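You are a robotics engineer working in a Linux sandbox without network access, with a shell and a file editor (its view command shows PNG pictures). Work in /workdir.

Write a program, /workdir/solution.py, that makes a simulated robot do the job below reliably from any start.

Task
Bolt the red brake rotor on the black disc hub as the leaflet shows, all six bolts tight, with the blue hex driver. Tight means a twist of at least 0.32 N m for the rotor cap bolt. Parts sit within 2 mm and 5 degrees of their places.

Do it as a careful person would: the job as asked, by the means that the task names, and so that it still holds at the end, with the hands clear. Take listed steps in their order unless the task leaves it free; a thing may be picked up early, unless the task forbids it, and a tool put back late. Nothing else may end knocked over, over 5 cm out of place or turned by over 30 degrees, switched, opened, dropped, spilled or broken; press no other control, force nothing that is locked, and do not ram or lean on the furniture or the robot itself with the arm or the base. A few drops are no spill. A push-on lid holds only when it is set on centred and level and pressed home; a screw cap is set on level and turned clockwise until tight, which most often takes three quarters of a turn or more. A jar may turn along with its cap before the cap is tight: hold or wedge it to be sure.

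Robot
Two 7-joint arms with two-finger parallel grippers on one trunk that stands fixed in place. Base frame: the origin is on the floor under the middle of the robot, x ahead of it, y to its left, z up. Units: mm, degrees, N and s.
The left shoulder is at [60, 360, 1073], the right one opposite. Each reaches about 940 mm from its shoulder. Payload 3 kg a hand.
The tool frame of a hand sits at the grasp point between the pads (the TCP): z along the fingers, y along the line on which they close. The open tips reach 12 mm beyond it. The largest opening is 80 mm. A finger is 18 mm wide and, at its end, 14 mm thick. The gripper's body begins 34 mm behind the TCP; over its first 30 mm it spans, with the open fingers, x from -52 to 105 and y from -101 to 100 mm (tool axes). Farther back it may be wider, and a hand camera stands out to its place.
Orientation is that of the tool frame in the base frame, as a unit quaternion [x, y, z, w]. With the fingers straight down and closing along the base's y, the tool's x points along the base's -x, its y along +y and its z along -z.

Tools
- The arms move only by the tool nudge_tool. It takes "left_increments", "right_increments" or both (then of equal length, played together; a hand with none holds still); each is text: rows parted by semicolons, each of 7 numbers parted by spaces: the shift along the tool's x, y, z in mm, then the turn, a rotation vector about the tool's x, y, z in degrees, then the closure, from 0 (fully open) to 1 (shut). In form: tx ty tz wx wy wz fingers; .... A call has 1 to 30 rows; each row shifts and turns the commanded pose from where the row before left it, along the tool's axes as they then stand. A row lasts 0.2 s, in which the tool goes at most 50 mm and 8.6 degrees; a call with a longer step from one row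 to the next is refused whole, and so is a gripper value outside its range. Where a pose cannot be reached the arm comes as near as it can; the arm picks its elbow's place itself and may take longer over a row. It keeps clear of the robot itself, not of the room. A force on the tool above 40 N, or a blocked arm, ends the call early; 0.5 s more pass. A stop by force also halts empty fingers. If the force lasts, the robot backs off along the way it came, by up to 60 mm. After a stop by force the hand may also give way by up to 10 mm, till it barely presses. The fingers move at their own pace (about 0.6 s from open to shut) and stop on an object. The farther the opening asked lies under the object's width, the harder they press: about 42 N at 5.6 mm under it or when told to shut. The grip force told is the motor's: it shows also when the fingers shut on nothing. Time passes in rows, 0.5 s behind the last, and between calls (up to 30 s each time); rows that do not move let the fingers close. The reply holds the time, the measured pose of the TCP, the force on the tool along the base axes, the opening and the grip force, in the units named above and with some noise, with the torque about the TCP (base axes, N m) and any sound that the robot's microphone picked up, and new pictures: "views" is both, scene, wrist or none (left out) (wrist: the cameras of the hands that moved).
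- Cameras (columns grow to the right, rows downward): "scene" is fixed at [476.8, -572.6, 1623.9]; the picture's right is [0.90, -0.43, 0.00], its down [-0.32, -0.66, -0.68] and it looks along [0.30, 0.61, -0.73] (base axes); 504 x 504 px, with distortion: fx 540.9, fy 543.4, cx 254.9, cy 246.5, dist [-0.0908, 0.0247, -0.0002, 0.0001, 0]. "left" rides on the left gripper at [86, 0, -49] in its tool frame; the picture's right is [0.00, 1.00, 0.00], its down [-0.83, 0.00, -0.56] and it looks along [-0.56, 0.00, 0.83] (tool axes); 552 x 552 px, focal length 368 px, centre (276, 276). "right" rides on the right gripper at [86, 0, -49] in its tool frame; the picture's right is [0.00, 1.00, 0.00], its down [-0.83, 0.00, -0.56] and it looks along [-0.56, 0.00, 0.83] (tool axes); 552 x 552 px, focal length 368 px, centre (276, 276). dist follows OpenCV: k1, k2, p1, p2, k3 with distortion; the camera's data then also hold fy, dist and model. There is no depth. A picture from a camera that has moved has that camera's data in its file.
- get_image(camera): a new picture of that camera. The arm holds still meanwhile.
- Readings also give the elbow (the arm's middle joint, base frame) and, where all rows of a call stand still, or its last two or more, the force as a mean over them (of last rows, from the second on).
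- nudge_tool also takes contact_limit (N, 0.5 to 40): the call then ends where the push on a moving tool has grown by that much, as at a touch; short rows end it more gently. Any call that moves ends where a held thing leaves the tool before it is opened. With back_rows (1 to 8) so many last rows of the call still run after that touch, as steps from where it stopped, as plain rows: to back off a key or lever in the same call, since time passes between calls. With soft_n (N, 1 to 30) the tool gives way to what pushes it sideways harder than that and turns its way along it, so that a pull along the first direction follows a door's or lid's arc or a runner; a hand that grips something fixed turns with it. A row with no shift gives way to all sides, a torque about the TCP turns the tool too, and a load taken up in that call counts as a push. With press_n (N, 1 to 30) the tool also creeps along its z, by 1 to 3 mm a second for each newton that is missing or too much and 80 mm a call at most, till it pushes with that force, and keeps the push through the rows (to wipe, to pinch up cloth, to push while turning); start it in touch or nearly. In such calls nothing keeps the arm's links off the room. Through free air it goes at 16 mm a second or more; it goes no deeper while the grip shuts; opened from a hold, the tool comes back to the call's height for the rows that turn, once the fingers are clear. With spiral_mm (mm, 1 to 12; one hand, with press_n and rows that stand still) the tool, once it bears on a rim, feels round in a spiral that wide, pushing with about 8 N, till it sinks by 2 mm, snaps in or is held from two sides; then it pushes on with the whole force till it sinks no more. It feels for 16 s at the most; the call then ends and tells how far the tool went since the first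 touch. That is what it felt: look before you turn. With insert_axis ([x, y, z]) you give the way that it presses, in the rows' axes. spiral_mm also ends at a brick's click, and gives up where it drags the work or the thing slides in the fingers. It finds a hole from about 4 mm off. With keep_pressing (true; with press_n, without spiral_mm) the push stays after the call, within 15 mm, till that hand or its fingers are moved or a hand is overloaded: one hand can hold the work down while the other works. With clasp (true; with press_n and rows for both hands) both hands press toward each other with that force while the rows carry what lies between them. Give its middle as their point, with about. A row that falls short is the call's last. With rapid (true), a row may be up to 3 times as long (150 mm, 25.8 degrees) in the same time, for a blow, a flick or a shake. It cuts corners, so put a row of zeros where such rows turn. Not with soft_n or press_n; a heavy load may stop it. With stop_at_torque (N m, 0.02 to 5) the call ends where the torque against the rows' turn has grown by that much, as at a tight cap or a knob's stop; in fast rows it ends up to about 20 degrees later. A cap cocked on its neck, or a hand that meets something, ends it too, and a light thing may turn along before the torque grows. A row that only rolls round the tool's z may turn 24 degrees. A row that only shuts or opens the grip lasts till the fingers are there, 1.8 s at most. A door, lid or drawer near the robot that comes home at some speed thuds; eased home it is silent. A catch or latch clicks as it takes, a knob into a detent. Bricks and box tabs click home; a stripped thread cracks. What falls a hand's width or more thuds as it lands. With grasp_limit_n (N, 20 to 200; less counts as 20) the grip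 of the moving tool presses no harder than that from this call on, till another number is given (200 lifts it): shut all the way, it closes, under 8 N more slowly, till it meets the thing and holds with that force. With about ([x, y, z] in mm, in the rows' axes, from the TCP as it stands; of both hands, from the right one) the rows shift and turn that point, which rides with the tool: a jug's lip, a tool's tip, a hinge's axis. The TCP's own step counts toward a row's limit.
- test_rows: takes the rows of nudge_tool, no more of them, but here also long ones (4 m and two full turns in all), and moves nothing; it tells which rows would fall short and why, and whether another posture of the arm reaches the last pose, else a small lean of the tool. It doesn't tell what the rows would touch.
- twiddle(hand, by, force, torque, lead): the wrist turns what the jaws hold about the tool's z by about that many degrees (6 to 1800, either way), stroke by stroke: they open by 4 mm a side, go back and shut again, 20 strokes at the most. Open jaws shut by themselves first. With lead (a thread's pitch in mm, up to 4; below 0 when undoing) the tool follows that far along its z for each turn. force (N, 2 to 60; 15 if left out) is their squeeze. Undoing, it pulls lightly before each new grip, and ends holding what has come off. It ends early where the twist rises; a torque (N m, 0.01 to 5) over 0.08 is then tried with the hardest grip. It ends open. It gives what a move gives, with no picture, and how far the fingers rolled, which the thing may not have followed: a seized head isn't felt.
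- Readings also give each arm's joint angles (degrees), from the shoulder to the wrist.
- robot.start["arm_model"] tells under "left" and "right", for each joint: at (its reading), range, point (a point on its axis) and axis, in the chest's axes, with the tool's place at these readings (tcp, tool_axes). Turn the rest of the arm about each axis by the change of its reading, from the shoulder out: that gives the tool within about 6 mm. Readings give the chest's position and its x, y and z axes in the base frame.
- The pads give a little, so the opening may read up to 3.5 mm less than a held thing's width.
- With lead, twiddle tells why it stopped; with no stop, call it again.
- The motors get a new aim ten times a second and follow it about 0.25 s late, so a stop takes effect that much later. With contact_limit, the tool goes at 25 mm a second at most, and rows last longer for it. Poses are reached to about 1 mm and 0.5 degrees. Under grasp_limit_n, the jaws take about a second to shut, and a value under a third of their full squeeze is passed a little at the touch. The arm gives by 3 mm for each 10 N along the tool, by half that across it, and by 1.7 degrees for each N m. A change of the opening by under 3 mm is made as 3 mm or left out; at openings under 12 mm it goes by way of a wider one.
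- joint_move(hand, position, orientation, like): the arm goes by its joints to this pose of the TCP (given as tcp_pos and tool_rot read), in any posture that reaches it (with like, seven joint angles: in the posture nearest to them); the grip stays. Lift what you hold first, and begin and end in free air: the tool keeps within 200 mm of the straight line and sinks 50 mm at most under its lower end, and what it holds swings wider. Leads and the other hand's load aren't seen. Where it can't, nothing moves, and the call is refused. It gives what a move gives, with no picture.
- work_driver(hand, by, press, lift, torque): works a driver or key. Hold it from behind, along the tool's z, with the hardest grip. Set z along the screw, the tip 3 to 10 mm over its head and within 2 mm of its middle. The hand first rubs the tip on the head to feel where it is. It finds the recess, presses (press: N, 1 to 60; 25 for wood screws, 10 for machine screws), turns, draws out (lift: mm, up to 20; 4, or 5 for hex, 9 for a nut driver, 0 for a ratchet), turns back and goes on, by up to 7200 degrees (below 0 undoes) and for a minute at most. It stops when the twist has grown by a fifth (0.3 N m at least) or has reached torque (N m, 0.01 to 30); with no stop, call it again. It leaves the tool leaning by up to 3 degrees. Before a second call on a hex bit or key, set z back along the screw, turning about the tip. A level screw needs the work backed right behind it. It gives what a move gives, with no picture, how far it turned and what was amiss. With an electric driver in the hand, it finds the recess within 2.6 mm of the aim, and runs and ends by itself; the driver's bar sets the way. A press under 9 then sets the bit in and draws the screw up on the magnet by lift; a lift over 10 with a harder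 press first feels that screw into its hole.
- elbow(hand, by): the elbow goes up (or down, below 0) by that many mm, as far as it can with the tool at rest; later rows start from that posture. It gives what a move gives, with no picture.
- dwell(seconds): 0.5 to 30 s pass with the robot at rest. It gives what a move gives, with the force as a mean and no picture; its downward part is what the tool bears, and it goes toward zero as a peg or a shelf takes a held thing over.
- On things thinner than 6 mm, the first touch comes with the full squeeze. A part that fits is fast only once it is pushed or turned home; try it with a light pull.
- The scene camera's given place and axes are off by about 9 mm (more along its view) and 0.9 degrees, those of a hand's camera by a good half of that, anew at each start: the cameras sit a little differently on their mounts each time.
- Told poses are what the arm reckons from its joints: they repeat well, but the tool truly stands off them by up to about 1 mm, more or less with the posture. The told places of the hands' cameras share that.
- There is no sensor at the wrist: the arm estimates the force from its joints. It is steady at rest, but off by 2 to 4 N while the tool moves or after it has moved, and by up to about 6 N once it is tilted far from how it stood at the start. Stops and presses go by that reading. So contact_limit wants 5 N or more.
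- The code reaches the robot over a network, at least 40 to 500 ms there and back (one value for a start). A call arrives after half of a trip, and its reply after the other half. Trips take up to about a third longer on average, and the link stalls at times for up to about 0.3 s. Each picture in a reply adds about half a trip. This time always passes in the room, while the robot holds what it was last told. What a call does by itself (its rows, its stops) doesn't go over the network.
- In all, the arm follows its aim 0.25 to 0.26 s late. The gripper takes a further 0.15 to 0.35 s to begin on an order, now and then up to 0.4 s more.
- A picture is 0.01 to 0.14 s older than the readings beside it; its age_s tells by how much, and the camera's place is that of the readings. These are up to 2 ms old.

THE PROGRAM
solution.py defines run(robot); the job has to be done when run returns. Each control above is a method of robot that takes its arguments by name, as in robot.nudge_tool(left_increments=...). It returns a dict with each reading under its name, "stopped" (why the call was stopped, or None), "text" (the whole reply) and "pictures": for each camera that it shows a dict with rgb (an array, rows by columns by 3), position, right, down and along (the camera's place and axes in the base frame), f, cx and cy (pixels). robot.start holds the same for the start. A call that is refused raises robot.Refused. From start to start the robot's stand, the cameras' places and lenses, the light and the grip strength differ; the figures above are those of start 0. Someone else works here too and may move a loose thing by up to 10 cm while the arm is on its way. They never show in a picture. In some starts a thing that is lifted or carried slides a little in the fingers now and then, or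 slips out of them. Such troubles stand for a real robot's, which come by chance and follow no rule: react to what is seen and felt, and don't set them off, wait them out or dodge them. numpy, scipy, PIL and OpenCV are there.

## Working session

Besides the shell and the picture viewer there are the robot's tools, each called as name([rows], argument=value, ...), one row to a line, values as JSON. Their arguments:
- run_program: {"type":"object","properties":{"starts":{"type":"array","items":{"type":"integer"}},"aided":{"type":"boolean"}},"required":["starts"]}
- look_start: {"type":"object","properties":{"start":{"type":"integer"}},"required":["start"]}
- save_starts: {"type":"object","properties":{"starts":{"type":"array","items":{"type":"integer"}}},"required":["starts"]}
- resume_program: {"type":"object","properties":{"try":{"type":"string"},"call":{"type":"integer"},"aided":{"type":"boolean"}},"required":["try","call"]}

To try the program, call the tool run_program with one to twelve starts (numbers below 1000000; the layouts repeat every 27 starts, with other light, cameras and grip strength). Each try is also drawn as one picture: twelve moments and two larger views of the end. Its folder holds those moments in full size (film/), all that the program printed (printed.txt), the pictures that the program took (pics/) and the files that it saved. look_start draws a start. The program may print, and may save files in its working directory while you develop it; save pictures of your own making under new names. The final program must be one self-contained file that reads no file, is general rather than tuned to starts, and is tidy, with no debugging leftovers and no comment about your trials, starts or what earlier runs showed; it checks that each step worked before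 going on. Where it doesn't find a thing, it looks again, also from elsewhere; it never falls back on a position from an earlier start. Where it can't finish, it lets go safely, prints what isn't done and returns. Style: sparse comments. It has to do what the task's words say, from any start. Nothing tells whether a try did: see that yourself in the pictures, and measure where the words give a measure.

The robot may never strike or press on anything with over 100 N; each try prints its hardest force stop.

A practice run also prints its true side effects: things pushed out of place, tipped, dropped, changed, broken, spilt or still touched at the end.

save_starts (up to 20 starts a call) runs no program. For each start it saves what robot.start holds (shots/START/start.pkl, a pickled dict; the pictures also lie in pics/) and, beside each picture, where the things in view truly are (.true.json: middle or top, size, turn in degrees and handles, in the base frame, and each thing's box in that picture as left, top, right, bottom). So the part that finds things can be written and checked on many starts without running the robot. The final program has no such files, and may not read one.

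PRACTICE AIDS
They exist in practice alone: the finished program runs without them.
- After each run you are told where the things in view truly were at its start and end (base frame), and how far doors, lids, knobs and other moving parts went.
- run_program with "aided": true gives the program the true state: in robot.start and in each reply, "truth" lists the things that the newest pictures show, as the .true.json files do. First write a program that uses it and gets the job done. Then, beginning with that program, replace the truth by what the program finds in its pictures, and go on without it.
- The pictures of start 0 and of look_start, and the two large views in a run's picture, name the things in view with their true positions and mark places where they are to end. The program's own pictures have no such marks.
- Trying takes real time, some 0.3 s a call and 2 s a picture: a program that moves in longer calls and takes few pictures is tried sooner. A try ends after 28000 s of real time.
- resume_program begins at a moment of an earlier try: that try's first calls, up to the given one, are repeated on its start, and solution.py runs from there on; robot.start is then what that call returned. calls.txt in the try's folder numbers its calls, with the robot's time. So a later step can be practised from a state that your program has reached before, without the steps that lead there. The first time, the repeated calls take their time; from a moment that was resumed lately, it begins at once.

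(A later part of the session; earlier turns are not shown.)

run_program(starts=[172,173,174,175,176,177,178,179,180,181,182,183], aided=true)

```text
start 172: the program ran to its end; ended at 392 s after 213 calls; force stops 0; side effects: none; picture: runs/065_start172/film.png
truly, at the start (base frame, mm): red brake rotor middle [810.0, 140.0, 838.0], turned -70.0 degrees; rotor cap bolt middle [740.0, -130.0, 825.0], turned -90.0 degrees; rotor cap bolt middle [740.0, -158.0, 825.0], turned -90.0 degrees; rotor cap bolt middle [740.0, -186.0, 825.0], turned -90.0 degrees; rotor cap bolt middle [740.0, -214.0, 825.0], turned -90.0 degrees; rotor cap bolt middle [740.0, -242.0, 825.0], turned -90.0 degrees; rotor cap bolt middle [740.0, -270.0, 825.0], turned -90.0 degrees; blue hex driver middle [850.0, -220.0, 871.0], turned -90.0 degrees; rotor job board middle [790.0, -30.0, 824.0], turned -90.0 degrees; black disc hub middle [835.0, -30.0, 877.0], turned -90.0 degrees
truly, at the end (base frame, mm): red brake rotor middle [705.0, 0.0, 931.0], turned -41.0 degrees; rotor cap bolt middle [740.0, -130.0, 825.0], turned -90.0 degrees; rotor cap bolt middle [740.0, -158.0, 825.0], turned -90.0 degrees; rotor cap bolt middle [740.0, -186.0, 825.0], turned -90.0 degrees; rotor cap bolt middle [740.0, -214.0, 825.0], turned -90.0 degrees; rotor cap bolt middle [740.0, -242.0, 825.0], turned -90.0 degrees; rotor cap bolt middle [740.0, -270.0, 825.0], turned -90.0 degrees
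move_hub: the hub met something
at call 57 111.0
mount_rotor: the rotor is not in the fingers
at call 130 242.0
Not done: 0 of the 6 bolts are in and 0 are tight.

start 173: the program ran to its end; ended at 266 s after 155 calls; force stops 0; side effects: none; picture: runs/065_start173/film.png
truly, at the start (base frame, mm): red brake rotor middle [760.0, 190.0, 838.0], turned -70.0 degrees; rotor cap bolt middle [690.0, -80.0, 825.0], turned -90.0 degrees; rotor cap bolt middle [690.0, -108.0, 825.0], turned -90.0 degrees; rotor cap bolt middle [690.0, -136.0, 825.0], turned -90.0 degrees; rotor cap bolt middle [690.0, -164.0, 825.0], turned -90.0 degrees; rotor cap bolt middle [690.0, -192.0, 825.0], turned -90.0 degrees; rotor cap bolt middle [690.0, -220.0, 825.0], turned -90.0 degrees; blue hex driver middle [800.0, -170.0, 871.0], turned -90.0 degrees; green star driver middle [730.0, 479.0, 806.0], turned -90.0 degrees; rotor job board middle [740.0, 20.0, 824.0], turned -90.0 degrees; black disc hub middle [785.0, 20.0, 877.0], turned -90.0 degrees
truly, at the end (base frame, mm): red brake rotor middle [652.0, 47.0, 931.0], turned -89.0 degrees; rotor cap bolt middle [690.0, -80.0, 825.0], turned -90.0 degrees; rotor cap bolt middle [690.0, -108.0, 825.0], turned -90.0 degrees; rotor cap bolt middle [690.0, -136.0, 825.0], turned -90.0 degrees; rotor cap bolt middle [690.0, -164.0, 825.0], turned -90.0 degrees; rotor cap bolt middle [690.0, -192.0, 825.0], turned -90.0 degrees; rotor cap bolt middle [690.0, -220.0, 825.0], turned -90.0 degrees
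mount_rotor: the rotor is not in the fingers
at call 71 130.0
Not done: 0 of the 6 bolts are in and 0 are tight.

start 174: the program ran to its end; ended at 246 s after 138 calls; force stops 0; side effects: none; picture: runs/065_start174/film.png
truly, at the start (base frame, mm): red brake rotor middle [660.0, 190.0, 838.0], turned -70.0 degrees; rotor cap bolt middle [590.0, -80.0, 825.0], turned -90.0 degrees; rotor cap bolt middle [590.0, -108.0, 825.0], turned -90.0 degrees; rotor cap bolt middle [590.0, -136.0, 825.0], turned -90.0 degrees; rotor cap bolt middle [590.0, -164.0, 825.0], turned -90.0 degrees; rotor cap bolt middle [590.0, -192.0, 825.0], turned -90.0 degrees; rotor cap bolt middle [590.0, -220.0, 825.0], turned -90.0 degrees; blue hex driver middle [700.0, -170.0, 871.0], turned -90.0 degrees; black disc hub middle [685.0, 20.0, 877.0], turned -90.0 degrees; rotor job board middle [640.0, 20.0, 824.0], turned -90.0 degrees; green star driver middle [630.0, 479.0, 806.0], turned -90.0 degrees; rotor leaflet middle [860.0, -230.0, 933.0], turned -90.0 degrees
truly, at the end (base frame, mm): red brake rotor middle [685.0, 20.0, 931.0], turned -90.0 degrees; rotor cap bolt middle [590.0, -80.0, 825.0], turned -90.0 degrees; rotor cap bolt middle [590.0, -108.0, 825.0], turned -90.0 degrees; rotor cap bolt middle [590.0, -136.0, 825.0], turned -90.0 degrees; rotor cap bolt middle [590.0, -164.0, 825.0], turned -90.0 degrees; rotor cap bolt middle [590.0, -192.0, 825.0], turned -90.0 degrees; rotor cap bolt middle [590.0, -220.0, 825.0], turned -90.0 degrees; green star driver middle [630.0, 479.0, 806.0], turned -90.0 degrees; blue hex driver middle [700.0, -170.0, 871.0], turned -90.0 degrees
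mount_rotor: the rotor is not in the fingers
at call 54 95.9
Not done: 0 of the 6 bolts are in and 0 are tight.

start 175: the program ran to its end; ended at 301 s after 154 calls; force stops 0; side effects: none; picture: runs/065_start175/film.png
truly, at the start (base frame, mm): red brake rotor middle [710.0, 190.0, 838.0], turned -70.0 degrees; rotor cap bolt middle [640.0, -80.0, 825.0], turned -90.0 degrees; rotor cap bolt middle [640.0, -108.0, 825.0], turned -90.0 degrees; rotor cap bolt middle [640.0, -136.0, 825.0], turned -90.0 degrees; rotor cap bolt middle [640.0, -164.0, 825.0], turned -90.0 degrees; rotor cap bolt middle [640.0, -192.0, 825.0], turned -90.0 degrees; rotor cap bolt middle [640.0, -220.0, 825.0], turned -90.0 degrees; blue hex driver middle [750.0, -170.0, 871.0], turned -90.0 degrees; black disc hub middle [735.0, 20.0, 877.0], turned -90.0 degrees; rotor job board middle [690.0, 20.0, 824.0], turned -90.0 degrees; rotor leaflet middle [910.0, -230.0, 933.0], turned -90.0 degrees; green star driver middle [680.0, 479.0, 806.0], turned -90.0 degrees
truly, at the end (base frame, mm): red brake rotor middle [698.0, 35.0, 931.0], turned -90.0 degrees; rotor cap bolt middle [640.0, -80.0, 825.0], turned -90.0 degrees; rotor cap bolt middle [640.0, -108.0, 825.0], turned -90.0 degrees; rotor cap bolt middle [640.0, -136.0, 825.0], turned -90.0 degrees; rotor cap bolt middle [640.0, -164.0, 825.0], turned -90.0 degrees; rotor cap bolt middle [640.0, -192.0, 825.0], turned -90.0 degrees; rotor cap bolt middle [640.0, -220.0, 825.0], turned -90.0 degrees
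truly, parts that move: mountain bike axle turns from 0 (shut) to 360 (open) degrees: -0 at the start, -0 to -0 on the way, -0 at the end
mount_rotor: the rotor is not in the fingers
at call 71 140.2
Not done: 0 of the 6 bolts are in and 0 are tight.

start 176: the program ran to its end; ended at 637 s after 360 calls; force stops 0; side effects: none; picture: runs/065_start176/film.png
truly, at the start (base frame, mm): red brake rotor middle [710.0, 140.0, 838.0], turned -70.0 degrees; rotor cap bolt middle [640.0, -130.0, 825.0], turned -90.0 degrees; rotor cap bolt middle [640.0, -158.0, 825.0], turned -90.0 degrees; rotor cap bolt middle [640.0, -186.0, 825.0], turned -90.0 degrees; rotor cap bolt middle [640.0, -214.0, 825.0], turned -90.0 degrees; rotor cap bolt middle [640.0, -242.0, 825.0], turned -90.0 degrees; rotor cap bolt middle [640.0, -270.0, 825.0], turned -90.0 degrees; blue hex driver middle [750.0, -220.0, 871.0], turned -90.0 degrees; black disc hub middle [735.0, -30.0, 877.0], turned -90.0 degrees; rotor job board middle [690.0, -30.0, 824.0], turned -90.0 degrees; green star driver middle [680.0, 429.0, 806.0], turned -90.0 degrees
truly, at the end (base frame, mm): red brake rotor middle [736.0, -33.0, 931.0], turned -90.0 degrees; rotor cap bolt middle [640.0, -131.0, 825.0], turned -90.0 degrees; rotor cap bolt middle [640.0, -159.0, 825.0], turned -90.0 degrees; rotor cap bolt middle [640.0, -187.0, 825.0], turned -90.0 degrees; rotor cap bolt middle [640.0, -215.0, 825.0], turned -90.0 degrees; rotor cap bolt middle [640.0, -243.0, 825.0], turned -90.0 degrees; rotor cap bolt middle [640.0, -271.0, 825.0], turned -90.0 degrees; green star driver middle [680.0, 429.0, 806.0], turned -90.0 degrees
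truly, parts that move: mountain bike axle turns from 0 (shut) to 360 (open) degrees: -0 at the start, -0 to -0 on the way, -0 at the end
mount_rotor: the rotor is not in the fingers
at call 54 93.8
mount_rotor: the rotor is not where it should be
at call 110 184.9
survey: the rotor is not in the fingers
at call 113 201.2
mount_rotor: the rotor is not seated
at call 180 325.8
put_rotor_back: the rotor is not in the fingers
at call 225 401.1
Not done: 0 of the 6 bolts are in and 0 are tight.

start 177: the program ran to its end; ended at 274 s after 152 calls; force stops 0; side effects: none; picture: runs/065_start177/film.png
truly, at the start (base frame, mm): red brake rotor middle [810.0, 140.0, 838.0], turned -70.0 degrees; rotor cap bolt middle [740.0, -130.0, 825.0], turned -90.0 degrees; rotor cap bolt middle [740.0, -158.0, 825.0], turned -90.0 degrees; rotor cap bolt middle [740.0, -186.0, 825.0], turned -90.0 degrees; rotor cap bolt middle [740.0, -214.0, 825.0], turned -90.0 degrees; rotor cap bolt middle [740.0, -242.0, 825.0], turned -90.0 degrees; rotor cap bolt middle [740.0, -270.0, 825.0], turned -90.0 degrees
truly, at the end (base frame, mm): red brake rotor middle [705.0, -3.0, 931.0], turned -92.0 degrees; rotor cap bolt middle [740.0, -130.0, 825.0], turned -90.0 degrees; rotor cap bolt middle [740.0, -158.0, 825.0], turned -90.0 degrees; rotor cap bolt middle [740.0, -186.0, 825.0], turned -90.0 degrees; rotor cap bolt middle [740.0, -214.0, 825.0], turned -90.0 degrees; rotor cap bolt middle [740.0, -242.0, 825.0], turned -90.0 degrees; rotor cap bolt middle [740.0, -270.0, 825.0], turned -90.0 degrees
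mount_rotor: the rotor is not in the fingers
at call 69 129.0
Not done: 0 of the 6 bolts are in and 0 are tight.

start 178: the program ran to its end; ended at 331 s after 155 calls; force stops 0; side effects: none; picture: runs/065_start178/film.png
truly, at the start (base frame, mm): red brake rotor middle [760.0, 190.0, 838.0], turned -70.0 degrees; rotor cap bolt middle [690.0, -80.0, 825.0], turned -90.0 degrees; rotor cap bolt middle [690.0, -108.0, 825.0], turned -90.0 degrees; rotor cap bolt middle [690.0, -136.0, 825.0], turned -90.0 degrees; rotor cap bolt middle [690.0, -164.0, 825.0], turned -90.0 degrees; rotor cap bolt middle [690.0, -192.0, 825.0], turned -90.0 degrees; rotor cap bolt middle [690.0, -220.0, 825.0], turned -90.0 degrees; blue hex driver middle [800.0, -170.0, 871.0], turned -90.0 degrees; black disc hub middle [785.0, 20.0, 877.0], turned -90.0 degrees; rotor job board middle [740.0, 20.0, 824.0], turned -90.0 degrees; rotor leaflet middle [960.0, -230.0, 933.0], turned -90.0 degrees; green star driver middle [730.0, 479.0, 806.0], turned -90.0 degrees
truly, at the end (base frame, mm): red brake rotor middle [651.0, 45.0, 931.0], turned -90.0 degrees; rotor cap bolt middle [690.0, -80.0, 825.0], turned -90.0 degrees; rotor cap bolt middle [690.0, -108.0, 825.0], turned -90.0 degrees; rotor cap bolt middle [690.0, -136.0, 825.0], turned -90.0 degrees; rotor cap bolt middle [690.0, -164.0, 825.0], turned -90.0 degrees; rotor cap bolt middle [690.0, -192.0, 825.0], turned -90.0 degrees; rotor cap bolt middle [690.0, -220.0, 825.0], turned -90.0 degrees
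mount_rotor: the rotor is not in the fingers
at call 71 157.1
Not done: 0 of the 6 bolts are in and 0 are tight.

start 179: the program ran to its end; ended at 257 s after 137 calls; force stops 0; side effects: none; picture: runs/065_start179/film.png
truly, at the start (base frame, mm): red brake rotor middle [660.0, 190.0, 838.0], turned -70.0 degrees; rotor cap bolt middle [590.0, -80.0, 825.0], turned -90.0 degrees; rotor cap bolt middle [590.0, -108.0, 825.0], turned -90.0 degrees; rotor cap bolt middle [590.0, -136.0, 825.0], turned -90.0 degrees; rotor cap bolt middle [590.0, -164.0, 825.0], turned -90.0 degrees; rotor cap bolt middle [590.0, -192.0, 825.0], turned -90.0 degrees; rotor cap bolt middle [590.0, -220.0, 825.0], turned -90.0 degrees; blue hex driver middle [700.0, -170.0, 871.0], turned -90.0 degrees; black disc hub middle [685.0, 20.0, 877.0], turned -90.0 degrees; rotor job board middle [640.0, 20.0, 824.0], turned -90.0 degrees; green star driver middle [630.0, 479.0, 806.0], turned -90.0 degrees
truly, at the end (base frame, mm): red brake rotor middle [685.0, 20.0, 931.0], turned -90.0 degrees; rotor cap bolt middle [590.0, -80.0, 825.0], turned -90.0 degrees; rotor cap bolt middle [590.0, -108.0, 825.0], turned -90.0 degrees; rotor cap bolt middle [590.0, -136.0, 825.0], turned -90.0 degrees; rotor cap bolt middle [590.0, -164.0, 825.0], turned -90.0 degrees; rotor cap bolt middle [590.0, -192.0, 825.0], turned -90.0 degrees; rotor cap bolt middle [590.0, -220.0, 825.0], turned -90.0 degrees; green star driver middle [630.0, 479.0, 806.0], turned -90.0 degrees; blue hex driver middle [700.0, -170.0, 871.0], turned -90.0 degrees
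mount_rotor: the rotor is not in the fingers
at call 54 98.0
Not done: 0 of the 6 bolts are in and 0 are tight.

start 180: the program ran to its end; ended at 261 s after 155 calls; force stops 0; side effects: none; picture: runs/065_start180/film.png
truly, at the start (base frame, mm): red brake rotor middle [710.0, 190.0, 838.0], turned -70.0 degrees; rotor cap bolt middle [640.0, -80.0, 825.0], turned -90.0 degrees; rotor cap bolt middle [640.0, -108.0, 825.0], turned -90.0 degrees; rotor cap bolt middle [640.0, -136.0, 825.0], turned -90.0 degrees; rotor cap bolt middle [640.0, -164.0, 825.0], turned -90.0 degrees; rotor cap bolt middle [640.0, -192.0, 825.0], turned -90.0 degrees; rotor cap bolt middle [640.0, -220.0, 825.0], turned -90.0 degrees; blue hex driver middle [750.0, -170.0, 871.0], turned -90.0 degrees; rotor job board middle [690.0, 20.0, 824.0], turned -90.0 degrees; black disc hub middle [735.0, 20.0, 877.0], turned -90.0 degrees; rotor leaflet middle [910.0, -230.0, 933.0], turned -90.0 degrees
truly, at the end (base frame, mm): red brake rotor middle [698.0, 35.0, 931.0], turned -90.0 degrees; rotor cap bolt middle [640.0, -80.0, 825.0], turned -90.0 degrees; rotor cap bolt middle [640.0, -108.0, 825.0], turned -90.0 degrees; rotor cap bolt middle [640.0, -136.0, 825.0], turned -90.0 degrees; rotor cap bolt middle [640.0, -164.0, 825.0], turned -90.0 degrees; rotor cap bolt middle [640.0, -192.0, 825.0], turned -90.0 degrees; rotor cap bolt middle [640.0, -220.0, 825.0], turned -90.0 degrees; green star driver middle [680.0, 479.0, 806.0], turned -90.0 degrees
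truly, parts that move: mountain bike axle turns from 0 (shut) to 360 (open) degrees: -0 at the start, -0 to -0 on the way, -0 at the end
mount_rotor: the rotor is not in the fingers
at call 71 123.5
Not done: 0 of the 6 bolts are in and 0 are tight.

start 181: the program ran to its end; ended at 257 s after 137 calls; force stops 0; side effects: none; picture: runs/065_start181/film.png
truly, at the start (base frame, mm): red brake rotor middle [710.0, 140.0, 838.0], turned -70.0 degrees; rotor cap bolt middle [640.0, -130.0, 825.0], turned -90.0 degrees; rotor cap bolt middle [640.0, -158.0, 825.0], turned -90.0 degrees; rotor cap bolt middle [640.0, -186.0, 825.0], turned -90.0 degrees; rotor cap bolt middle [640.0, -214.0, 825.0], turned -90.0 degrees; rotor cap bolt middle [640.0, -242.0, 825.0], turned -90.0 degrees; rotor cap bolt middle [640.0, -270.0, 825.0], turned -90.0 degrees; black disc hub middle [735.0, -30.0, 877.0], turned -90.0 degrees; blue hex driver middle [750.0, -220.0, 871.0], turned -90.0 degrees; green star driver middle [680.0, 429.0, 806.0], turned -90.0 degrees; rotor job board middle [690.0, -30.0, 824.0], turned -90.0 degrees
truly, at the end (base frame, mm): red brake rotor middle [735.0, -30.0, 931.0], turned -90.0 degrees; rotor cap bolt middle [640.0, -130.0, 825.0], turned -90.0 degrees; rotor cap bolt middle [640.0, -158.0, 825.0], turned -90.0 degrees; rotor cap bolt middle [640.0, -186.0, 825.0], turned -90.0 degrees; rotor cap bolt middle [640.0, -214.0, 825.0], turned -90.0 degrees; rotor cap bolt middle [640.0, -242.0, 825.0], turned -90.0 degrees; rotor cap bolt middle [640.0, -270.0, 825.0], turned -90.0 degrees; green star driver middle [680.0, 429.0, 806.0], turned -90.0 degrees
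truly, parts that move: mountain bike axle turns from 0 (shut) to 360 (open) degrees: -0 at the start, -0 to -0 on the way, -0 at the end
mount_rotor: the rotor is not in the fingers
at call 54 100.2
Not done: 0 of the 6 bolts are in and 0 are tight.

start 182: the program ran to its end; ended at 295 s after 161 calls; force stops 0; side effects: none; picture: runs/065_start182/film.png
truly, at the start (base frame, mm): red brake rotor middle [810.0, 140.0, 838.0], turned -70.0 degrees; rotor cap bolt middle [740.0, -130.0, 825.0], turned -90.0 degrees; rotor cap bolt middle [740.0, -158.0, 825.0], turned -90.0 degrees; rotor cap bolt middle [740.0, -186.0, 825.0], turned -90.0 degrees; rotor cap bolt middle [740.0, -214.0, 825.0], turned -90.0 degrees; rotor cap bolt middle [740.0, -242.0, 825.0], turned -90.0 degrees; rotor cap bolt middle [740.0, -270.0, 825.0], turned -90.0 degrees; blue hex driver middle [850.0, -220.0, 871.0], turned -90.0 degrees; rotor job board middle [790.0, -30.0, 824.0], turned -90.0 degrees
truly, at the end (base frame, mm): red brake rotor middle [702.0, -3.0, 931.0], turned -91.0 degrees; rotor cap bolt middle [740.0, -130.0, 825.0], turned -90.0 degrees; rotor cap bolt middle [740.0, -158.0, 825.0], turned -90.0 degrees; rotor cap bolt middle [740.0, -214.0, 825.0], turned -90.0 degrees; rotor cap bolt middle [740.0, -242.0, 825.0], turned -90.0 degrees; rotor cap bolt middle [740.0, -270.0, 825.0], turned -90.0 degrees
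mount_rotor: the rotor is not in the fingers
at call 77 143.1
Not done: 0 of the 6 bolts are in and 0 are tight.

start 183: the program ran to its end; ended at 302 s after 154 calls; force stops 0; side effects: none; picture: runs/065_start183/film.png
truly, at the start (base frame, mm): red brake rotor middle [760.0, 190.0, 838.0], turned -70.0 degrees; rotor cap bolt middle [690.0, -80.0, 825.0], turned -90.0 degrees; rotor cap bolt middle [690.0, -108.0, 825.0], turned -90.0 degrees; rotor cap bolt middle [690.0, -136.0, 825.0], turned -90.0 degrees; rotor cap bolt middle [690.0, -164.0, 825.0], turned -90.0 degrees; rotor cap bolt middle [690.0, -192.0, 825.0], turned -90.0 degrees; rotor cap bolt middle [690.0, -220.0, 825.0], turned -90.0 degrees; blue hex driver middle [800.0, -170.0, 871.0], turned -90.0 degrees
truly, at the end (base frame, mm): red brake rotor middle [652.0, 45.0, 931.0], turned -90.0 degrees; rotor cap bolt middle [690.0, -80.0, 825.0], turned -90.0 degrees; rotor cap bolt middle [690.0, -108.0, 825.0], turned -90.0 degrees; rotor cap bolt middle [690.0, -136.0, 825.0], turned -90.0 degrees; rotor cap bolt middle [690.0, -164.0, 825.0], turned -90.0 degrees; rotor cap bolt middle [690.0, -192.0, 825.0], turned -90.0 degrees; rotor cap bolt middle [690.0, -220.0, 825.0], turned -90.0 degrees
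truly, parts that move: mountain bike axle turns from 0 (shut) to 360 (open) degrees: -0 at the start, -0 to -0 on the way, -0 at the end
mount_rotor: the rotor is not in the fingers
at call 71 136.9
Not done: 0 of the 6 bolts are in and 0 are tight.
```

```bash
cd /workdir && grep -vE "look " runs/065_start172/trace.txt | cut -c1-190 | awk '$1>=38 && $1<=125' | head -90
```

```text
  38   71.7     r go 11 <814.10 -48.90 1018.40 y-126.56 t10.02> e [-0.33  0.07 -0.3 ] f [1.30 0.10 0.00] tw 0.01 w 68.00 g 0.10  
  39   71.7 hub <835.13 -29.78 929.66 y-30.03 t0.00> 0.98 0.65
  39   71.7 hub <835.13 -29.78 929.66 y-30.03 t0.00>
  39   71.7 ===== survey
  39   71.7 place [703.13  -2.78 929.66] 3.90
  40   73.9     r go 1 <814.10 -48.90 1018.40 y-126.72 t9.91> e [-0.16  0.03 -0.15] f [1.30 0.00 0.00] tw 0.00 w 80.10 g 0.10  
  41   76.9     r go 11 <792.10 -48.00 930.80 y-156.84 t39.77> e [-0.47 -0.08  0.19] f [1.70 0.40 0.60] tw -0.01 w 80.10 g 0.00  
  42   76.9 seen hub <835.88 -29.63 929.66 y-30.03 t0.00> 0.62 moved [0.75 0.15 0.  ] tried 0
  43   81.2     r go 16 <820.20 -36.80 895.20 y-156.84 t39.77> e [ 0.27 -0.37 -0.94] f [1.40 -0.40 1.30] tw 0.30 w 80.10 g 0.00  
  44   82.3     r go 2 <820.20 -36.90 895.40 y-156.84 t39.77> e [ 0.27 -0.47 -0.74] f [1.40 -0.40 1.30] tw 0.29 w 80.10 g 0.10  
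  45   83.6     r go 3 <820.20 -36.90 895.40 y-156.84 t39.77> e [ 0.27 -0.47 -0.74] f [1.40 -0.40 1.30] tw 0.28 w 80.10 g 0.00  
  46   85.0     r go 3 <819.70 -35.40 895.30 y-156.54 t40.07> e [-0.23  1.03 -0.84] f [1.60 -0.80 0.60] tw 0.09 w 80.10 g 0.00  
  47   86.3     r go 1 <820.10 -36.10 895.70 y-157.17 t40.36> e [ 0.29 -0.18 -0.02] f [1.30 -1.10 0.60] tw -0.03 w 38.10 g 0.10  
  48   90.6     r go 18 <824.40 -35.30 917.90 y-157.84 t39.85> e [ 1.71 -0.04 -6.24] f [1.80 0.20 -17.80] tw -0.22 w 39.20 g 15.30  
  48   90.6 borne 18.40 39.20
  49   92.2     r go 23 <812.90 -34.40 917.20 y-158.06 t40.11> e [0. 0. 0.] f [-1.00 -1.80 -11.20] tw -0.13 w 38.50 g 0.50 stopped in row 3 (right hand): the held thing left the tool; the co
  50   94.7     r go 21 <777.00 -31.60 916.40 y-158.83 t40.13> e [0. 0. 0.] f [-2.90 -3.30 -8.60] tw -0.19 w 38.50 g 1.00 stopped in row 9 (right hand): the force on the tool changed by as m
  51   96.2     r go 14 <767.70 -31.10 912.10 y-159.16 t39.86> e [0. 0. 0.] f [-3.40 -3.20 -7.60] tw -0.21 w 38.50 g 0.70 stopped in row 4 (right hand): the force on the tool changed by as m
  52  101.7     r go 24 <748.60 -39.90 900.30 y-156.92 t39.86> e [ 2.98  0.61 -3.84] f [3.20 -1.10 -12.10] tw -0.13 w 38.50 g 1.30  
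  53  103.4     r go 5 <743.40 -41.40 895.50 y-156.39 t40.01> e [1.46 0.67 0.36] f [1.00 0.60 1.10] tw 0.14 w 38.10 g 0.20  
  54  104.7     r go 3 <742.50 -41.80 895.00 y-156.78 t39.58> e [ 0.56  0.27 -0.14] f [1.10 0.10 0.60] tw 0.08 w 38.10 g 0.20  
  55  106.1     r go 3 <742.40 -41.80 894.70 y-157.01 t40.01> e [ 0.46  0.27 -0.44] f [1.20 -0.10 0.50] tw 0.02 w 38.10 g 0.10  
  56  107.9     r go 1 <742.40 -41.80 894.80 y-157.01 t40.01> e [ 0.23  0.14 -0.12] f [1.20 -0.10 0.50] tw 0.01 w 80.10 g 0.00  
  57  111.0     r go 12 <714.90 -53.20 929.80 y-157.01 t40.01> e [-0.43  0.21  0.19] f [1.40 0.60 1.70] tw -0.02 w 80.10 g 0.10  
  57  111.0 ##### TROUBLE the hub met something
  57  111.0 ===== trouble
  58  111.0         NOW red brake rotor [810.00 140.00 838.00] -70.00 0 [837.00 839.00]
  58  111.0         NOW black disc hub [778.00 -42.00 877.00] -102.00 0 [809.00 945.00]
  58  111.0         NOW blue hex driver [850.00 -220.00 871.00] -90.00 0 [809.00 933.00]
  59  111.0         NOW red brake rotor [810.00 140.00 838.00] -70.00 0 [837.00 839.00]
  59  111.0         NOW black disc hub [778.00 -42.00 877.00] -102.00 0 [809.00 945.00]
  59  111.0         NOW blue hex driver [850.00 -220.00 871.00] -90.00 0 [809.00 933.00]
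  60  113.3     l go 1 <400.80 399.60 1149.80 y180.00 t0.23> e [0.1 0.4 0.5] f [-0.40 0.10 -0.40] tw -0.18 w 68.00 g 0.10  
  61  114.2     l go 1 <399.50 400.70 1149.90 y-179.89 t0.23> e [-0.5  0.7 -0.1] f [0.20 0.80 1.30] tw -0.21 w 68.00 g 0.00  
  62  115.2     l go 1 <399.50 400.60 1149.80 y180.00 t0.23> e [-0.5  0.6 -0.2] f [0.20 0.80 1.20] tw -0.23 w 68.00 g 0.10  
  63  116.1     r go 1 <715.00 -53.40 929.50 y-157.01 t40.01> e [ 0.1 -0.2 -0.3] f [1.30 0.20 2.10] tw 0.06 w 80.10 g 0.00  
  64  119.4     r go 13 <398.70 -398.30 1150.00 y179.89 t0.62> e [-1.3  1.7  0. ] f [1.80 0.60 0.30] tw -0.14 w 80.10 g 0.00  
  65  120.7     r go 1 <398.70 -398.20 1150.00 y179.77 t0.49> e [-1.3  1.8  0. ] f [1.40 0.50 0.00] tw -0.03 w 68.00 g 0.00  
  66  123.4     l go 10 <594.00 151.00 1135.50 y171.05 t0.26> e [-0.05  0.57  0.11] f [-0.60 2.30 0.40] tw -0.01 w 68.00 g 0.10  
  67  123.4         TRUE black disc hub [778.00 -42.00 877.00] -102.00 0 [809.00 945.00]
  68  125.9     l go 7 <609.50 176.90 1136.20 y-150.20 t0.00> e [0.34 0.11 0.81] f [0.20 0.40 2.20] tw -0.14 w 68.00 g 0.10  
  70  128.8     l go 9 <743.40 165.00 963.20 y164.05 t12.06> e [-0.17  0.31  0.5 ] f [-0.80 2.60 1.30] tw 0.03 w 68.00 g 0.10  
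  72  132.0     l go 11 <777.70 118.00 975.10 y-145.92 t0.36> e [-0.11 -0.19 -0.36] f [0.40 1.90 1.80] tw -0.11 w 68.00 g 0.00  
  74  136.5     l go 17 <797.30 186.00 975.40 y114.08 t0.11> e [ 0.09 -0.09 -0.06] f [0.70 1.40 -0.70] tw -0.24 w 68.00 g 0.00  
  75  136.5 hunted <810.45 140.23 838.51 y-11.00 t0.52>
  75  136.5 rotor <810.38 140.37 839.15 y-9.85 t0.15>
  76  142.8     l go 12 <401.20 400.40 1149.80 y-179.89 t0.34> e [ 1.2  0.4 -0.2] f [-0.10 0.50 1.00] tw 0.02 w 68.00 g 0.10  
  77  145.3     r go 9 <572.90 -183.60 1074.20 y-173.58 t0.32> e [-0.34  0.92 -0.34] f [1.60 0.50 -0.30] tw -0.11 w 68.00 g 0.00  
  79  147.7     r go 6 <652.50 -219.80 958.80 y-166.88 t15.01> e [ 0.14 -0.   -0.19] f [1.50 -0.50 0.50] tw 0.08 w 68.00 g 0.10  
  81  151.0     r go 11 <696.10 -171.20 976.80 y143.38 t0.11> e [-0.68 -0.41  0.05] f [1.50 -0.20 -0.50] tw 0.02 w 68.00 g 0.00  
  83  155.6     r go 18 <721.70 -246.60 977.40 y-106.83 t0.36> e [-0.26  0.24  0.65] f [1.50 0.30 -0.20] tw 0.06 w 68.00 g 0.10  
  84  155.6 rack <739.90 -199.72 827.15 y-0.06 t0.00>
  85  159.2     r go 12 <691.80 -203.70 1135.10 y-178.05 t0.16> e [-0.57  0.27  0.56] f [0.60 -0.30 -0.40] tw -0.05 w 68.00 g 0.00  
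  87  161.5     r go 6 <699.90 -45.40 1134.90 y159.38 t0.26> e [-0.42 -0.2   0.36] f [1.20 0.40 0.00] tw -0.07 w 68.00 g 0.20  
  89  165.6     r go 15 <848.50 -247.80 1016.60 y-100.19 t4.07> e [ 0.28 -0.31  0.03] f [0.70 -0.10 -0.60] tw -0.01 w 68.00 g 0.20  
  91  168.7     r go 10 <837.60 -234.00 1017.70 y-160.52 t1.84> e [ 0.56 -0.79  0.98] f [1.30 -0.30 0.20] tw -0.04 w 68.00 g 0.00  
  92  168.7 handle <849.85 -220.17 922.52 y89.86 t0.00> 1.00
  92  168.7 driver <849.85 -220.17 922.52 y89.86 t0.00>
  93  171.7     r go 8 <710.60 -58.00 1155.00 y-166.79 t0.11> e [-0.25  0.65 -0.54] f [0.90 -0.50 -0.50] tw 0.07 w 68.00 g 0.20  
  95  173.9     r go 6 <755.00 -39.90 1019.10 y174.03 t7.82> e [-0.03 -0.47 -0.53] f [1.20 0.90 0.30] tw 0.07 w 68.00 g 0.10  
  97  177.0     r go 10 <764.30 -59.80 1020.10 y-126.15 t7.69> e [ 0.26 -0.05  0.47] f [1.50 0.60 -0.70] tw -0.03 w 68.00 g 0.00  
  98  177.0 hub <778.08 -41.86 929.77 y-42.22 t0.00> 0.96 0.63
  98  177.0 hub <778.08 -41.86 929.77 y-42.22 t0.00>
  98  177.0 ===== survey
  98  177.0 place [706.08   0.14 929.77] 6.21
  99  179.3     r go 1 <764.30 -59.70 1020.10 y-126.15 t7.69> e [0.13 0.07 0.24] f [1.50 0.60 -0.70] tw -0.03 w 80.10 g 0.00  
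 100  182.2     r go 11 <736.10 -60.40 930.80 y-156.16 t39.90> e [0.32 0.2  0.09] f [1.80 0.30 1.80] tw 0.16 w 80.10 g 0.10  
 101  182.2 seen hub <778.79 -41.21 929.87 y-42.22 t0.00> 0.67 moved [0.71 0.64 0.11] tried 0
 102  186.5     r go 16 <762.40 -48.40 895.90 y-156.16 t39.90> e [-0.53 -0.16 -0.45] f [1.50 -0.10 1.80] tw 0.20 w 80.10 g 0.10  
 103  187.7     r go 2 <762.40 -48.40 896.00 y-156.16 t39.90> e [-0.53 -0.16 -0.35] f [1.50 0.00 1.70] tw 0.21 w 80.10 g 0.00  
 104  189.0     r go 3 <762.40 -48.40 895.90 y-156.16 t39.90> e [-0.53 -0.16 -0.45] f [1.50 0.00 1.80] tw 0.20 w 80.10 g 0.10  
 105  190.3     r go 3 <762.30 -48.40 897.00 y-156.16 t39.90> e [-0.63 -0.16  0.65] f [1.50 0.10 1.70] tw 0.10 w 80.10 g 0.20  
 106  191.6     r go 1 <762.40 -48.40 896.80 y-156.53 t40.33> e [-0.22 -0.08  0.13] f [0.40 0.30 1.40] tw 0.01 w 37.60 g 0.10  
 107  196.0     r go 18 <767.30 -47.20 917.80 y-156.54 t39.96> e [ 1.63 -0.18 -6.55] f [1.70 -0.30 -17.90] tw -0.07 w 37.80 g 0.90  
 107  196.0 borne 19.30 37.80
 108  198.1     r go 7 <749.60 -18.80 918.00 y-156.54 t39.96> e [ 1.43 -0.64 -6.24] f [1.10 0.50 -18.30] tw 0.02 w 37.80 g 0.60  
 109  200.7     r go 9 <714.20 2.40 917.00 y-156.53 t40.06> e [ 2.03 -0.44 -7.24] f [1.80 -0.10 -19.00] tw 0.00 w 37.80 g 0.40  
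 110  206.0     r go 23 <692.70 -5.30 899.20 y-156.15 t40.00> e [ 2.48  1.58 -5.15] f [2.10 2.50 -16.50] tw -0.12 w 37.80 g 0.60  
 111  207.8     r go 5 <688.40 -7.30 895.70 y-156.21 t40.19> e [1.83 1.2  0.35] f [1.50 1.20 1.00] tw 0.12 w 37.60 g 0.00  
 112  209.1     r go 3 <687.40 -8.80 894.60 y-156.21 t40.19> e [ 0.83 -0.3  -0.75] f [1.40 1.30 0.70] tw 0.01 w 37.60 g 0.00  
 113  210.4     r go 3 <686.30 -8.30 895.00 y-156.21 t40.19> e [-0.27  0.2  -0.35] f [1.40 1.10 1.40] tw -0.09 w 37.60 g 0.00  
 114  212.3     r go 1 <686.30 -8.30 895.00 y-156.21 t40.19> e [-0.27  0.2  -0.35] f [1.30 1.20 1.40] tw -0.08 w 79.40 g 0.00  
 115  215.4     r go 12 <659.90 -20.40 929.80 y-156.21 t40.19> e [-0.22 -0.18 -0.02] f [1.30 1.50 0.60] tw -0.15 w 79.40 g 0.10  
 115  215.4 ===== move_hub
 116  218.7     r go 13 <400.10 -400.40 1149.60 y-179.66 t0.41> e [ 0.1 -0.4 -0.4] f [2.20 0.10 -0.10] tw 0.01 w 79.40 g 0.10  
 117  223.0     l go 14 <684.00 0.40 1019.70 y-178.85 t7.68> e [0.14 0.6  0.45] f [-1.60 2.20 0.00] tw -0.23 w 68.00 g 0.00  
 118  223.0         TRUE black disc hub [705.00 0.00 877.00] -102.00 0 [809.00 945.00]
 119  226.0     l go 10 <695.00 19.50 1019.40 y121.03 t8.24> e [0.33 0.28 0.15] f [-0.20 0.20 1.30] tw -0.08 w 68.00 g 0.10  
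 120  226.0 hub <705.24 0.67 930.24 y-41.32 t0.00> 0.96 0.62
 121  227.9     l go 1 <695.00 19.50 1019.40 y121.03 t8.18> e [0.16 0.14 0.08] f [-0.30 0.20 1.20] tw -0.09 w 27.90 g 0.10  
```

View /workdir/runs/065_start172/film.png

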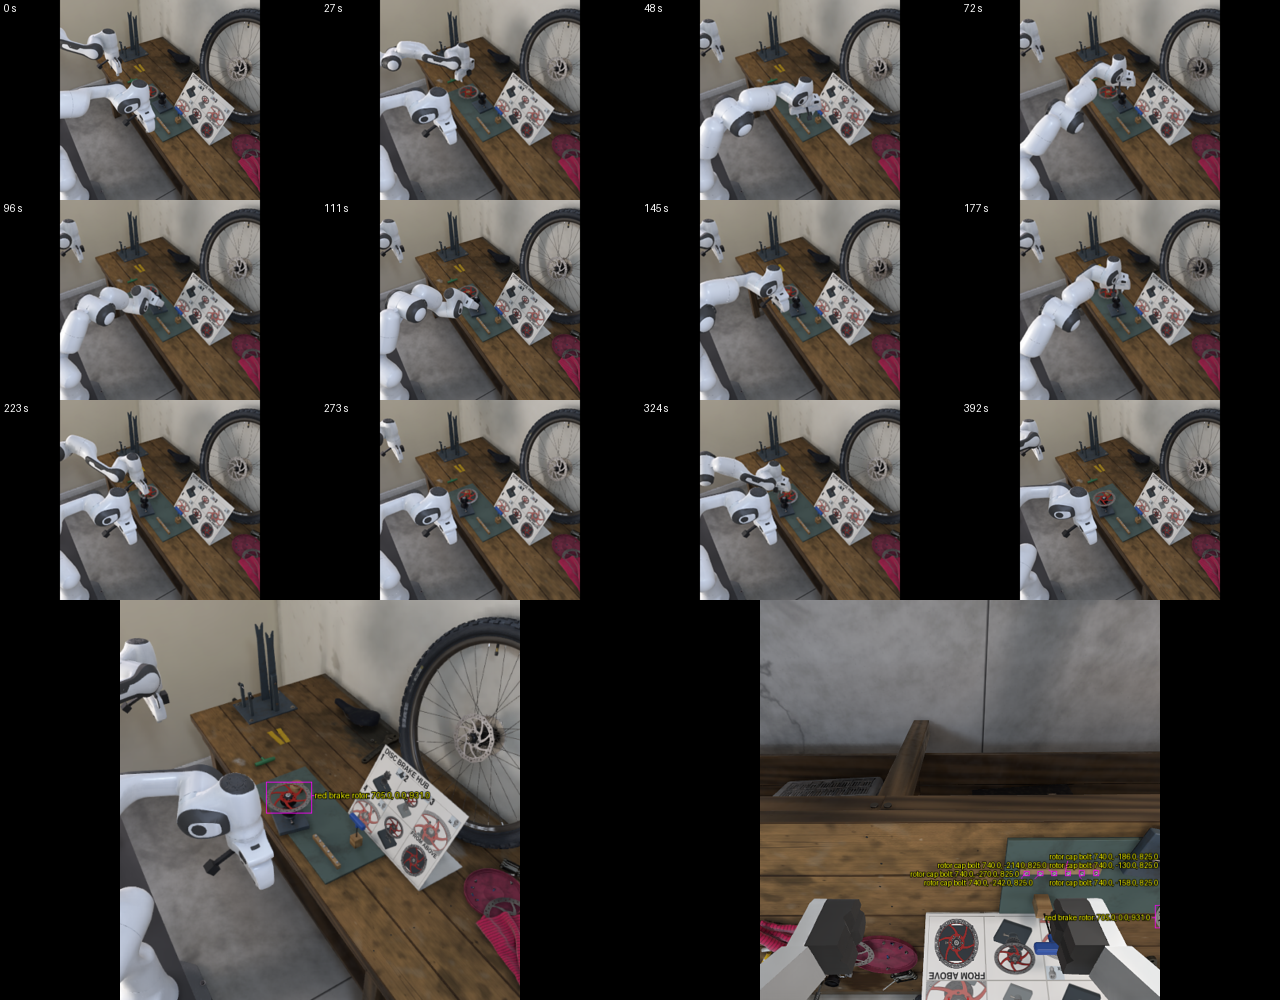

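```bash
cd /workdir && for d in runs/05[3-9]_start* runs/06*_start*; do [ -f $d/trace.txt ] && awk -v d=$d '/borne/{p=1; n=0} p&&/left the tool/{print d, "n="n, substr($0,1,150)} p{n++} /move_hub|TROUBLE/{p=0}' $d/trace.txt; done; echo; grep -l borne runs/05[3-9]_start*/trace.txt runs/06*_start*/trace.txt | wc -l; grep -h "TROUBLE.*hub" runs/05[3-9]_start*/trace.txt runs/06*_start*/trace.txt | cut -c12- | sort | uniq -c
```

```text
runs/053_start187 n=4   52  100.6     r go 5 <688.80 -2.70 902.10 y-155.97 t40.68> e [0. 0. 0.] f [-3.10 -1.20 -5.70] tw 0.28 w 35.60 g 0.80 stopped in row 5 (right hand): 
runs/055_start183 n=2   48   93.7     r go 5 <749.60 2.40 898.90 y-153.60 t40.80> e [0. 0. 0.] f [-1.90 -3.30 -5.50] tw -0.10 w 35.80 g 0.10 stopped in row 4 (right hand): 
runs/063_start160 n=3   51   97.8     r go 23 <705.10 -8.80 911.50 y-158.31 t39.90> e [0. 0. 0.] f [-1.00 -5.90 -11.30] tw -0.32 w 38.80 g 1.50 stopped in row 13 (right han
runs/065_start172 n=1   49   92.2     r go 23 <812.90 -34.40 917.20 y-158.06 t40.11> e [0. 0. 0.] f [-1.00 -1.80 -11.20] tw -0.13 w 38.50 g 0.50 stopped in row 3 (right han

70
      3  ##### TROUBLE the fingers do not come free of the hub
      5  ##### TROUBLE the hub is not where it should be
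      1  ##### TROUBLE the hub met something
```

```bash
cd /workdir && grep -vE "look " runs/063_start160/trace.txt | cut -c1-200 | awk '$1>=39 && $1<=60' | head -40; grep -E "TROUBLE|DROPPED|NOW red|seen rotor|set |grip|mounted|TRUE red" runs/065_start176/trace.txt | cut -c1-170
```

```text
  39   67.2 hub <834.90 -29.59 929.38 y-30.03 t0.00> 0.98 0.67
  39   67.2 hub <834.90 -29.59 929.38 y-30.03 t0.00>
  39   67.2 ===== survey
  39   67.2 place [702.9   -2.59 929.38] 2.79
  40   69.8     r go 1 <814.40 -49.30 1018.00 y-126.56 t10.27> e [ 0.21  0.22 -0.  ] f [1.10 -0.60 -0.20] tw -0.03 w 80.00 g 0.00  
  41   72.8     r go 11 <792.40 -47.80 930.50 y-156.96 t39.99> e [ 0.06 -0.06  0.17] f [1.30 -1.30 -0.60] tw -0.11 w 80.00 g 0.00  
  42   72.8 seen hub <835.67 -29.06 929.53 y-30.03 t0.00> 0.56 moved [0.77 0.53 0.15] tried 0
  43   77.0     r go 16 <818.80 -36.70 896.70 y-156.79 t40.02> e [-0.92 -0.84  0.7 ] f [0.90 -0.60 0.20] tw 0.05 w 80.00 g 0.10  
  44   78.2     r go 2 <818.80 -36.80 896.20 y-156.79 t40.02> e [-0.92 -0.94  0.2 ] f [0.80 -0.70 -0.10] tw 0.06 w 80.00 g 0.20  
  45   79.5     r go 3 <819.20 -36.00 896.10 y-156.79 t40.02> e [-0.52 -0.14  0.1 ] f [0.50 -0.70 -0.70] tw 0.05 w 80.00 g 0.10  
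  46   80.8     r go 3 <819.20 -36.00 896.20 y-156.79 t40.02> e [-0.52 -0.14  0.2 ] f [0.50 -0.70 -0.70] tw 0.04 w 80.00 g 0.00  
  47   82.1     r go 1 <819.70 -36.00 895.90 y-157.37 t40.01> e [ 0.24 -0.07 -0.2 ] f [1.70 -1.40 -0.50] tw -0.12 w 38.00 g 0.10  
  48   86.4     r go 18 <824.40 -34.10 917.50 y-157.37 t39.37> e [ 1.92  0.58 -6.5 ] f [1.80 -1.90 -19.70] tw -0.31 w 39.00 g 16.40  
  48   86.4 borne 19.20 39.00
  49   92.5     r go 23 <710.40 -27.80 922.80 y-157.36 t39.47> e [ 1.38 -0.82 -1.06] f [0.60 -1.10 -19.20] tw -0.22 w 38.80 g 16.10  
  50   94.4     r go 6 <710.60 -0.90 923.00 y-157.55 t39.77> e [ 1.58 -0.92 -0.86] f [0.00 -1.00 -20.50] tw -0.31 w 38.80 g 16.40  
  51   97.8     r go 23 <705.10 -8.80 911.50 y-158.31 t39.90> e [0. 0. 0.] f [-1.00 -5.90 -11.30] tw -0.32 w 38.80 g 1.50 stopped in row 13 (right hand): the held thing left the tool; the commanded po
  52  100.4     r go 9 <683.60 -12.10 898.60 y-157.49 t40.23> e [ 0.33 -1.14  3.6 ] f [-2.10 -6.70 -8.30] tw -0.37 w 39.00 g 2.10  
  53  101.7     r go 3 <683.60 -11.90 898.60 y-157.31 t40.37> e [ 0.33 -0.94  3.6 ] f [-2.40 -8.20 -5.20] tw -0.35 w 39.20 g 3.00  
  54  103.0     r go 3 <683.30 -10.60 897.70 y-156.79 t40.02> e [0.03 0.36 2.7 ] f [-4.50 -6.40 -3.40] tw -0.36 w 38.80 g 1.40  
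  55  104.3     r go 3 <683.40 -10.50 897.50 y-156.65 t40.01> e [0.13 0.46 2.5 ] f [-3.00 -5.30 -2.30] tw -0.31 w 38.80 g 1.00  
  56  105.7     r go 3 <683.80 -10.70 897.10 y-156.55 t39.97> e [0.53 0.26 2.1 ] f [-3.00 -6.10 -0.30] tw -0.24 w 38.80 g 1.60  
  57  107.0     r go 3 <683.70 -10.30 896.00 y-156.54 t40.07> e [0.43 0.66 1.  ] f [-2.80 -6.40 -0.60] tw -0.20 w 38.80 g 2.00  
  58  109.7     r go 1 <682.90 -10.50 894.40 y-156.19 t39.81> e [-0.37  0.46 -0.6 ] f [0.30 -1.40 -0.90] tw -0.14 w 79.50 g 0.10  
  59  112.8     r go 12 <654.20 -21.10 923.90 y-156.19 t39.81> e [-2.46  1.21 -5.58] f [0.60 -2.00 0.00] tw -0.18 w 79.50 g 0.10  
  59  112.8 ##### TROUBLE the fingers do not come free of the hub
  59  112.8 ===== trouble
  60  112.8         NOW red brake rotor [810.00 140.00 838.00] -70.00 0 [837.00 839.00]
  60  112.8         NOW black disc hub [714.00 -15.00 877.00] -78.00 0 [809.00 945.00]
  60  112.8         NOW blue hex driver [850.00 -220.00 871.00] -90.00 0 [809.00 933.00]
   8   12.6         TRUE red brake rotor [710.00 140.00 838.00] -70.00 0 [837.00 839.00]
  46   81.1 grip <-68.09 -20.82 2.00 y107.00 t0.00> -6.41 -6.41
  48   83.9 seen rotor <710.13 140.86 837.88 y-9.80 t0.14> 0.76 moved [ 0.27  0.36 -0.52] tried 0
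  53   92.3 DROPPED rotor 1 5 <639.80 132.40 979.10 y96.97 t0.11>
  54   93.8 ##### TROUBLE the rotor is not in the fingers
  55   93.8         NOW red brake rotor [711.00 141.00 838.00] -70.00 0 [837.00 839.00]
  56   93.8         NOW red brake rotor [711.00 141.00 838.00] -70.00 0 [837.00 839.00]
  64  105.4         TRUE red brake rotor [711.00 141.00 838.00] -70.00 0 [837.00 839.00]
 102  170.2 grip <-52.07 48.56 2.00 y47.00 t0.00> -5.95 -5.95
 104  174.5 seen rotor <710.85 142.01 837.60 y-9.73 t0.25> 0.75 moved [ 0.38  0.13 -1.02] tried 0
 110  184.9         TRUE red brake rotor [742.00 -15.00 959.00] -87.00 12 [940.00 977.00]
 110  184.9 seen rotor <740.08 -18.01 953.15 y-31.18 t24.27> 0.11 moved [ -0.24  -0.63 -20.23] tried 194
 110  184.9 ##### TROUBLE the rotor is not where it should be
 111  184.9         NOW red brake rotor [741.00 -25.00 954.00] -86.00 7 [942.00 966.00]
 112  184.9         NOW red brake rotor [741.00 -25.00 954.00] -86.00 7 [942.00 966.00]
 113  201.2 ##### TROUBLE the rotor is not in the fingers
 114  201.2         NOW red brake rotor [698.00 160.00 838.00] -106.00 21 [798.00 878.00]
 115  201.2         NOW red brake rotor [698.00 159.00 837.00] -105.00 20 [797.00 878.00]
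 123  214.8         TRUE red brake rotor [698.00 159.00 837.00] -105.00 20 [797.00 878.00]
 161  280.2 grip <-68.09 -20.82 2.00 y107.00 t0.00> -3.61 -3.61
 163  283.2 seen rotor <697.87 160.39 837.15 y17.95 t20.48> 0.72 moved [ 0.07  0.07 -0.65] tried 0
 169  294.6         TRUE red brake rotor [738.00 -38.00 952.00] -93.00 7 [937.00 966.00]
 169  294.6 seen rotor <738.53 -37.10 951.39 y26.54 t7.21> 0.56 moved [ 2.36 -3.08 -9.27] tried 194
 171  310.9         TRUE red brake rotor [735.00 -35.00 936.00] -90.00 0 [935.00 938.00]
 171  310.9 seen rotor <735.89 -33.96 935.38 y30.00 t0.23> 0.67 moved [ 0.3  -0.13 -0.46] tried 0
 173  316.3 set -1.83 <736.17 -32.71 928.17 y29.81 t0.27>
 178  322.7         TRUE red brake rotor [736.00 -33.00 931.00] -90.00 0 [930.00 932.00]
 180  325.8 mounted <735.78 -32.42 931.66 y30.52 t0.05> 0.75 <736.06 -33.29 928.01 y-29.94 t0.00> 0.29 <735.49 -32.91 928.01 y-29.94 t0.00>
 180  325.8 ##### TROUBLE the rotor is not seated
 181  325.8         NOW red brake rotor [736.00 -33.00 931.00] -90.00 0 [930.00 932.00]
 182  325.8         NOW red brake rotor [736.00 -33.00 931.00] -90.00 0 [930.00 932.00]
 218  388.7 grip <-68.09 -20.82 2.00 y107.00 t0.00> -8.24 -8.24
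 220  393.0 seen rotor <735.78 -32.44 931.15 y-29.47 t0.20> 0.74 moved [-0.08 -0.07 -0.83] tried 0
 225  401.1 ##### TROUBLE the rotor is not in the fingers
 226  401.1         NOW red brake rotor [735.00 -33.00 931.00] -91.00 0 [930.00 932.00]
 227  401.1         NOW red brake rotor [735.00 -33.00 931.00] -91.00 0 [930.00 932.00]
 235  413.4         TRUE red brake rotor [735.00 -33.00 931.00] -91.00 0 [930.00 932.00]
 263  461.7 grip <-68.09 -20.82 2.00 y107.00 t0.00> -8.23 -8.23
 265  465.9 seen rotor <735.58 -32.14 931.43 y-30.31 t0.20> 0.70 moved [ 0.06  0.23 -0.55] tried 0
 271  476.3         TRUE red brake rotor [710.00 140.00 868.00] -69.00 0 [866.00 869.00]
 271  476.3 seen rotor <709.71 140.51 867.40 y-9.11 t0.41> 0.66 moved [-0.44  0.14 -0.95] tried 0
 273  479.4         TRUE red brake rotor [710.00 141.00 844.00] -70.00 0 [843.00 846.00]
 273  479.4 seen rotor <709.91 141.09 843.83 y-9.58 t0.19> 0.72 moved [ 0.01 -0.   -0.05] tried 0
 276  486.4 set -0.99 <710.57 140.40 837.41 y-9.90 t0.28>
 286  501.6         TRUE red brake rotor [709.00 140.00 838.00] -70.00 0 [837.00 839.00]
 324  566.5 grip <-68.09 -20.82 2.00 y107.00 t0.00> -6.15 -6.15
 326  569.3 seen rotor <709.55 140.95 837.76 y-9.90 t0.15> 0.76 moved [ 0.32  0.16 -0.6 ] tried 0
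 332  579.8         TRUE red brake rotor [734.00 -33.00 961.00] -90.00 0 [960.00 963.00]
 332  579.8 seen rotor <734.35 -32.29 960.47 y-30.17 t0.36> 0.65 moved [-0.4   0.01 -0.86] tried 0
 334  582.9         TRUE red brake rotor [735.00 -33.00 939.00] -90.00 0 [938.00 940.00]
 334  582.9 seen rotor <735.38 -32.86 938.35 y-30.21 t0.26> 0.63 moved [ 0.02  0.02 -0.04] tried 0
 337  589.9 set -1.87 <735.70 -32.21 929.85 y-29.83 t0.46>
 344  600.8 mounted <735.85 -32.08 931.62 y-29.78 t0.11> 0.74 <735.54 -32.22 929.72 y-29.91 t0.00> 0.91 <735.41 -32.46 929.72 y-29.91 t0.00>
```

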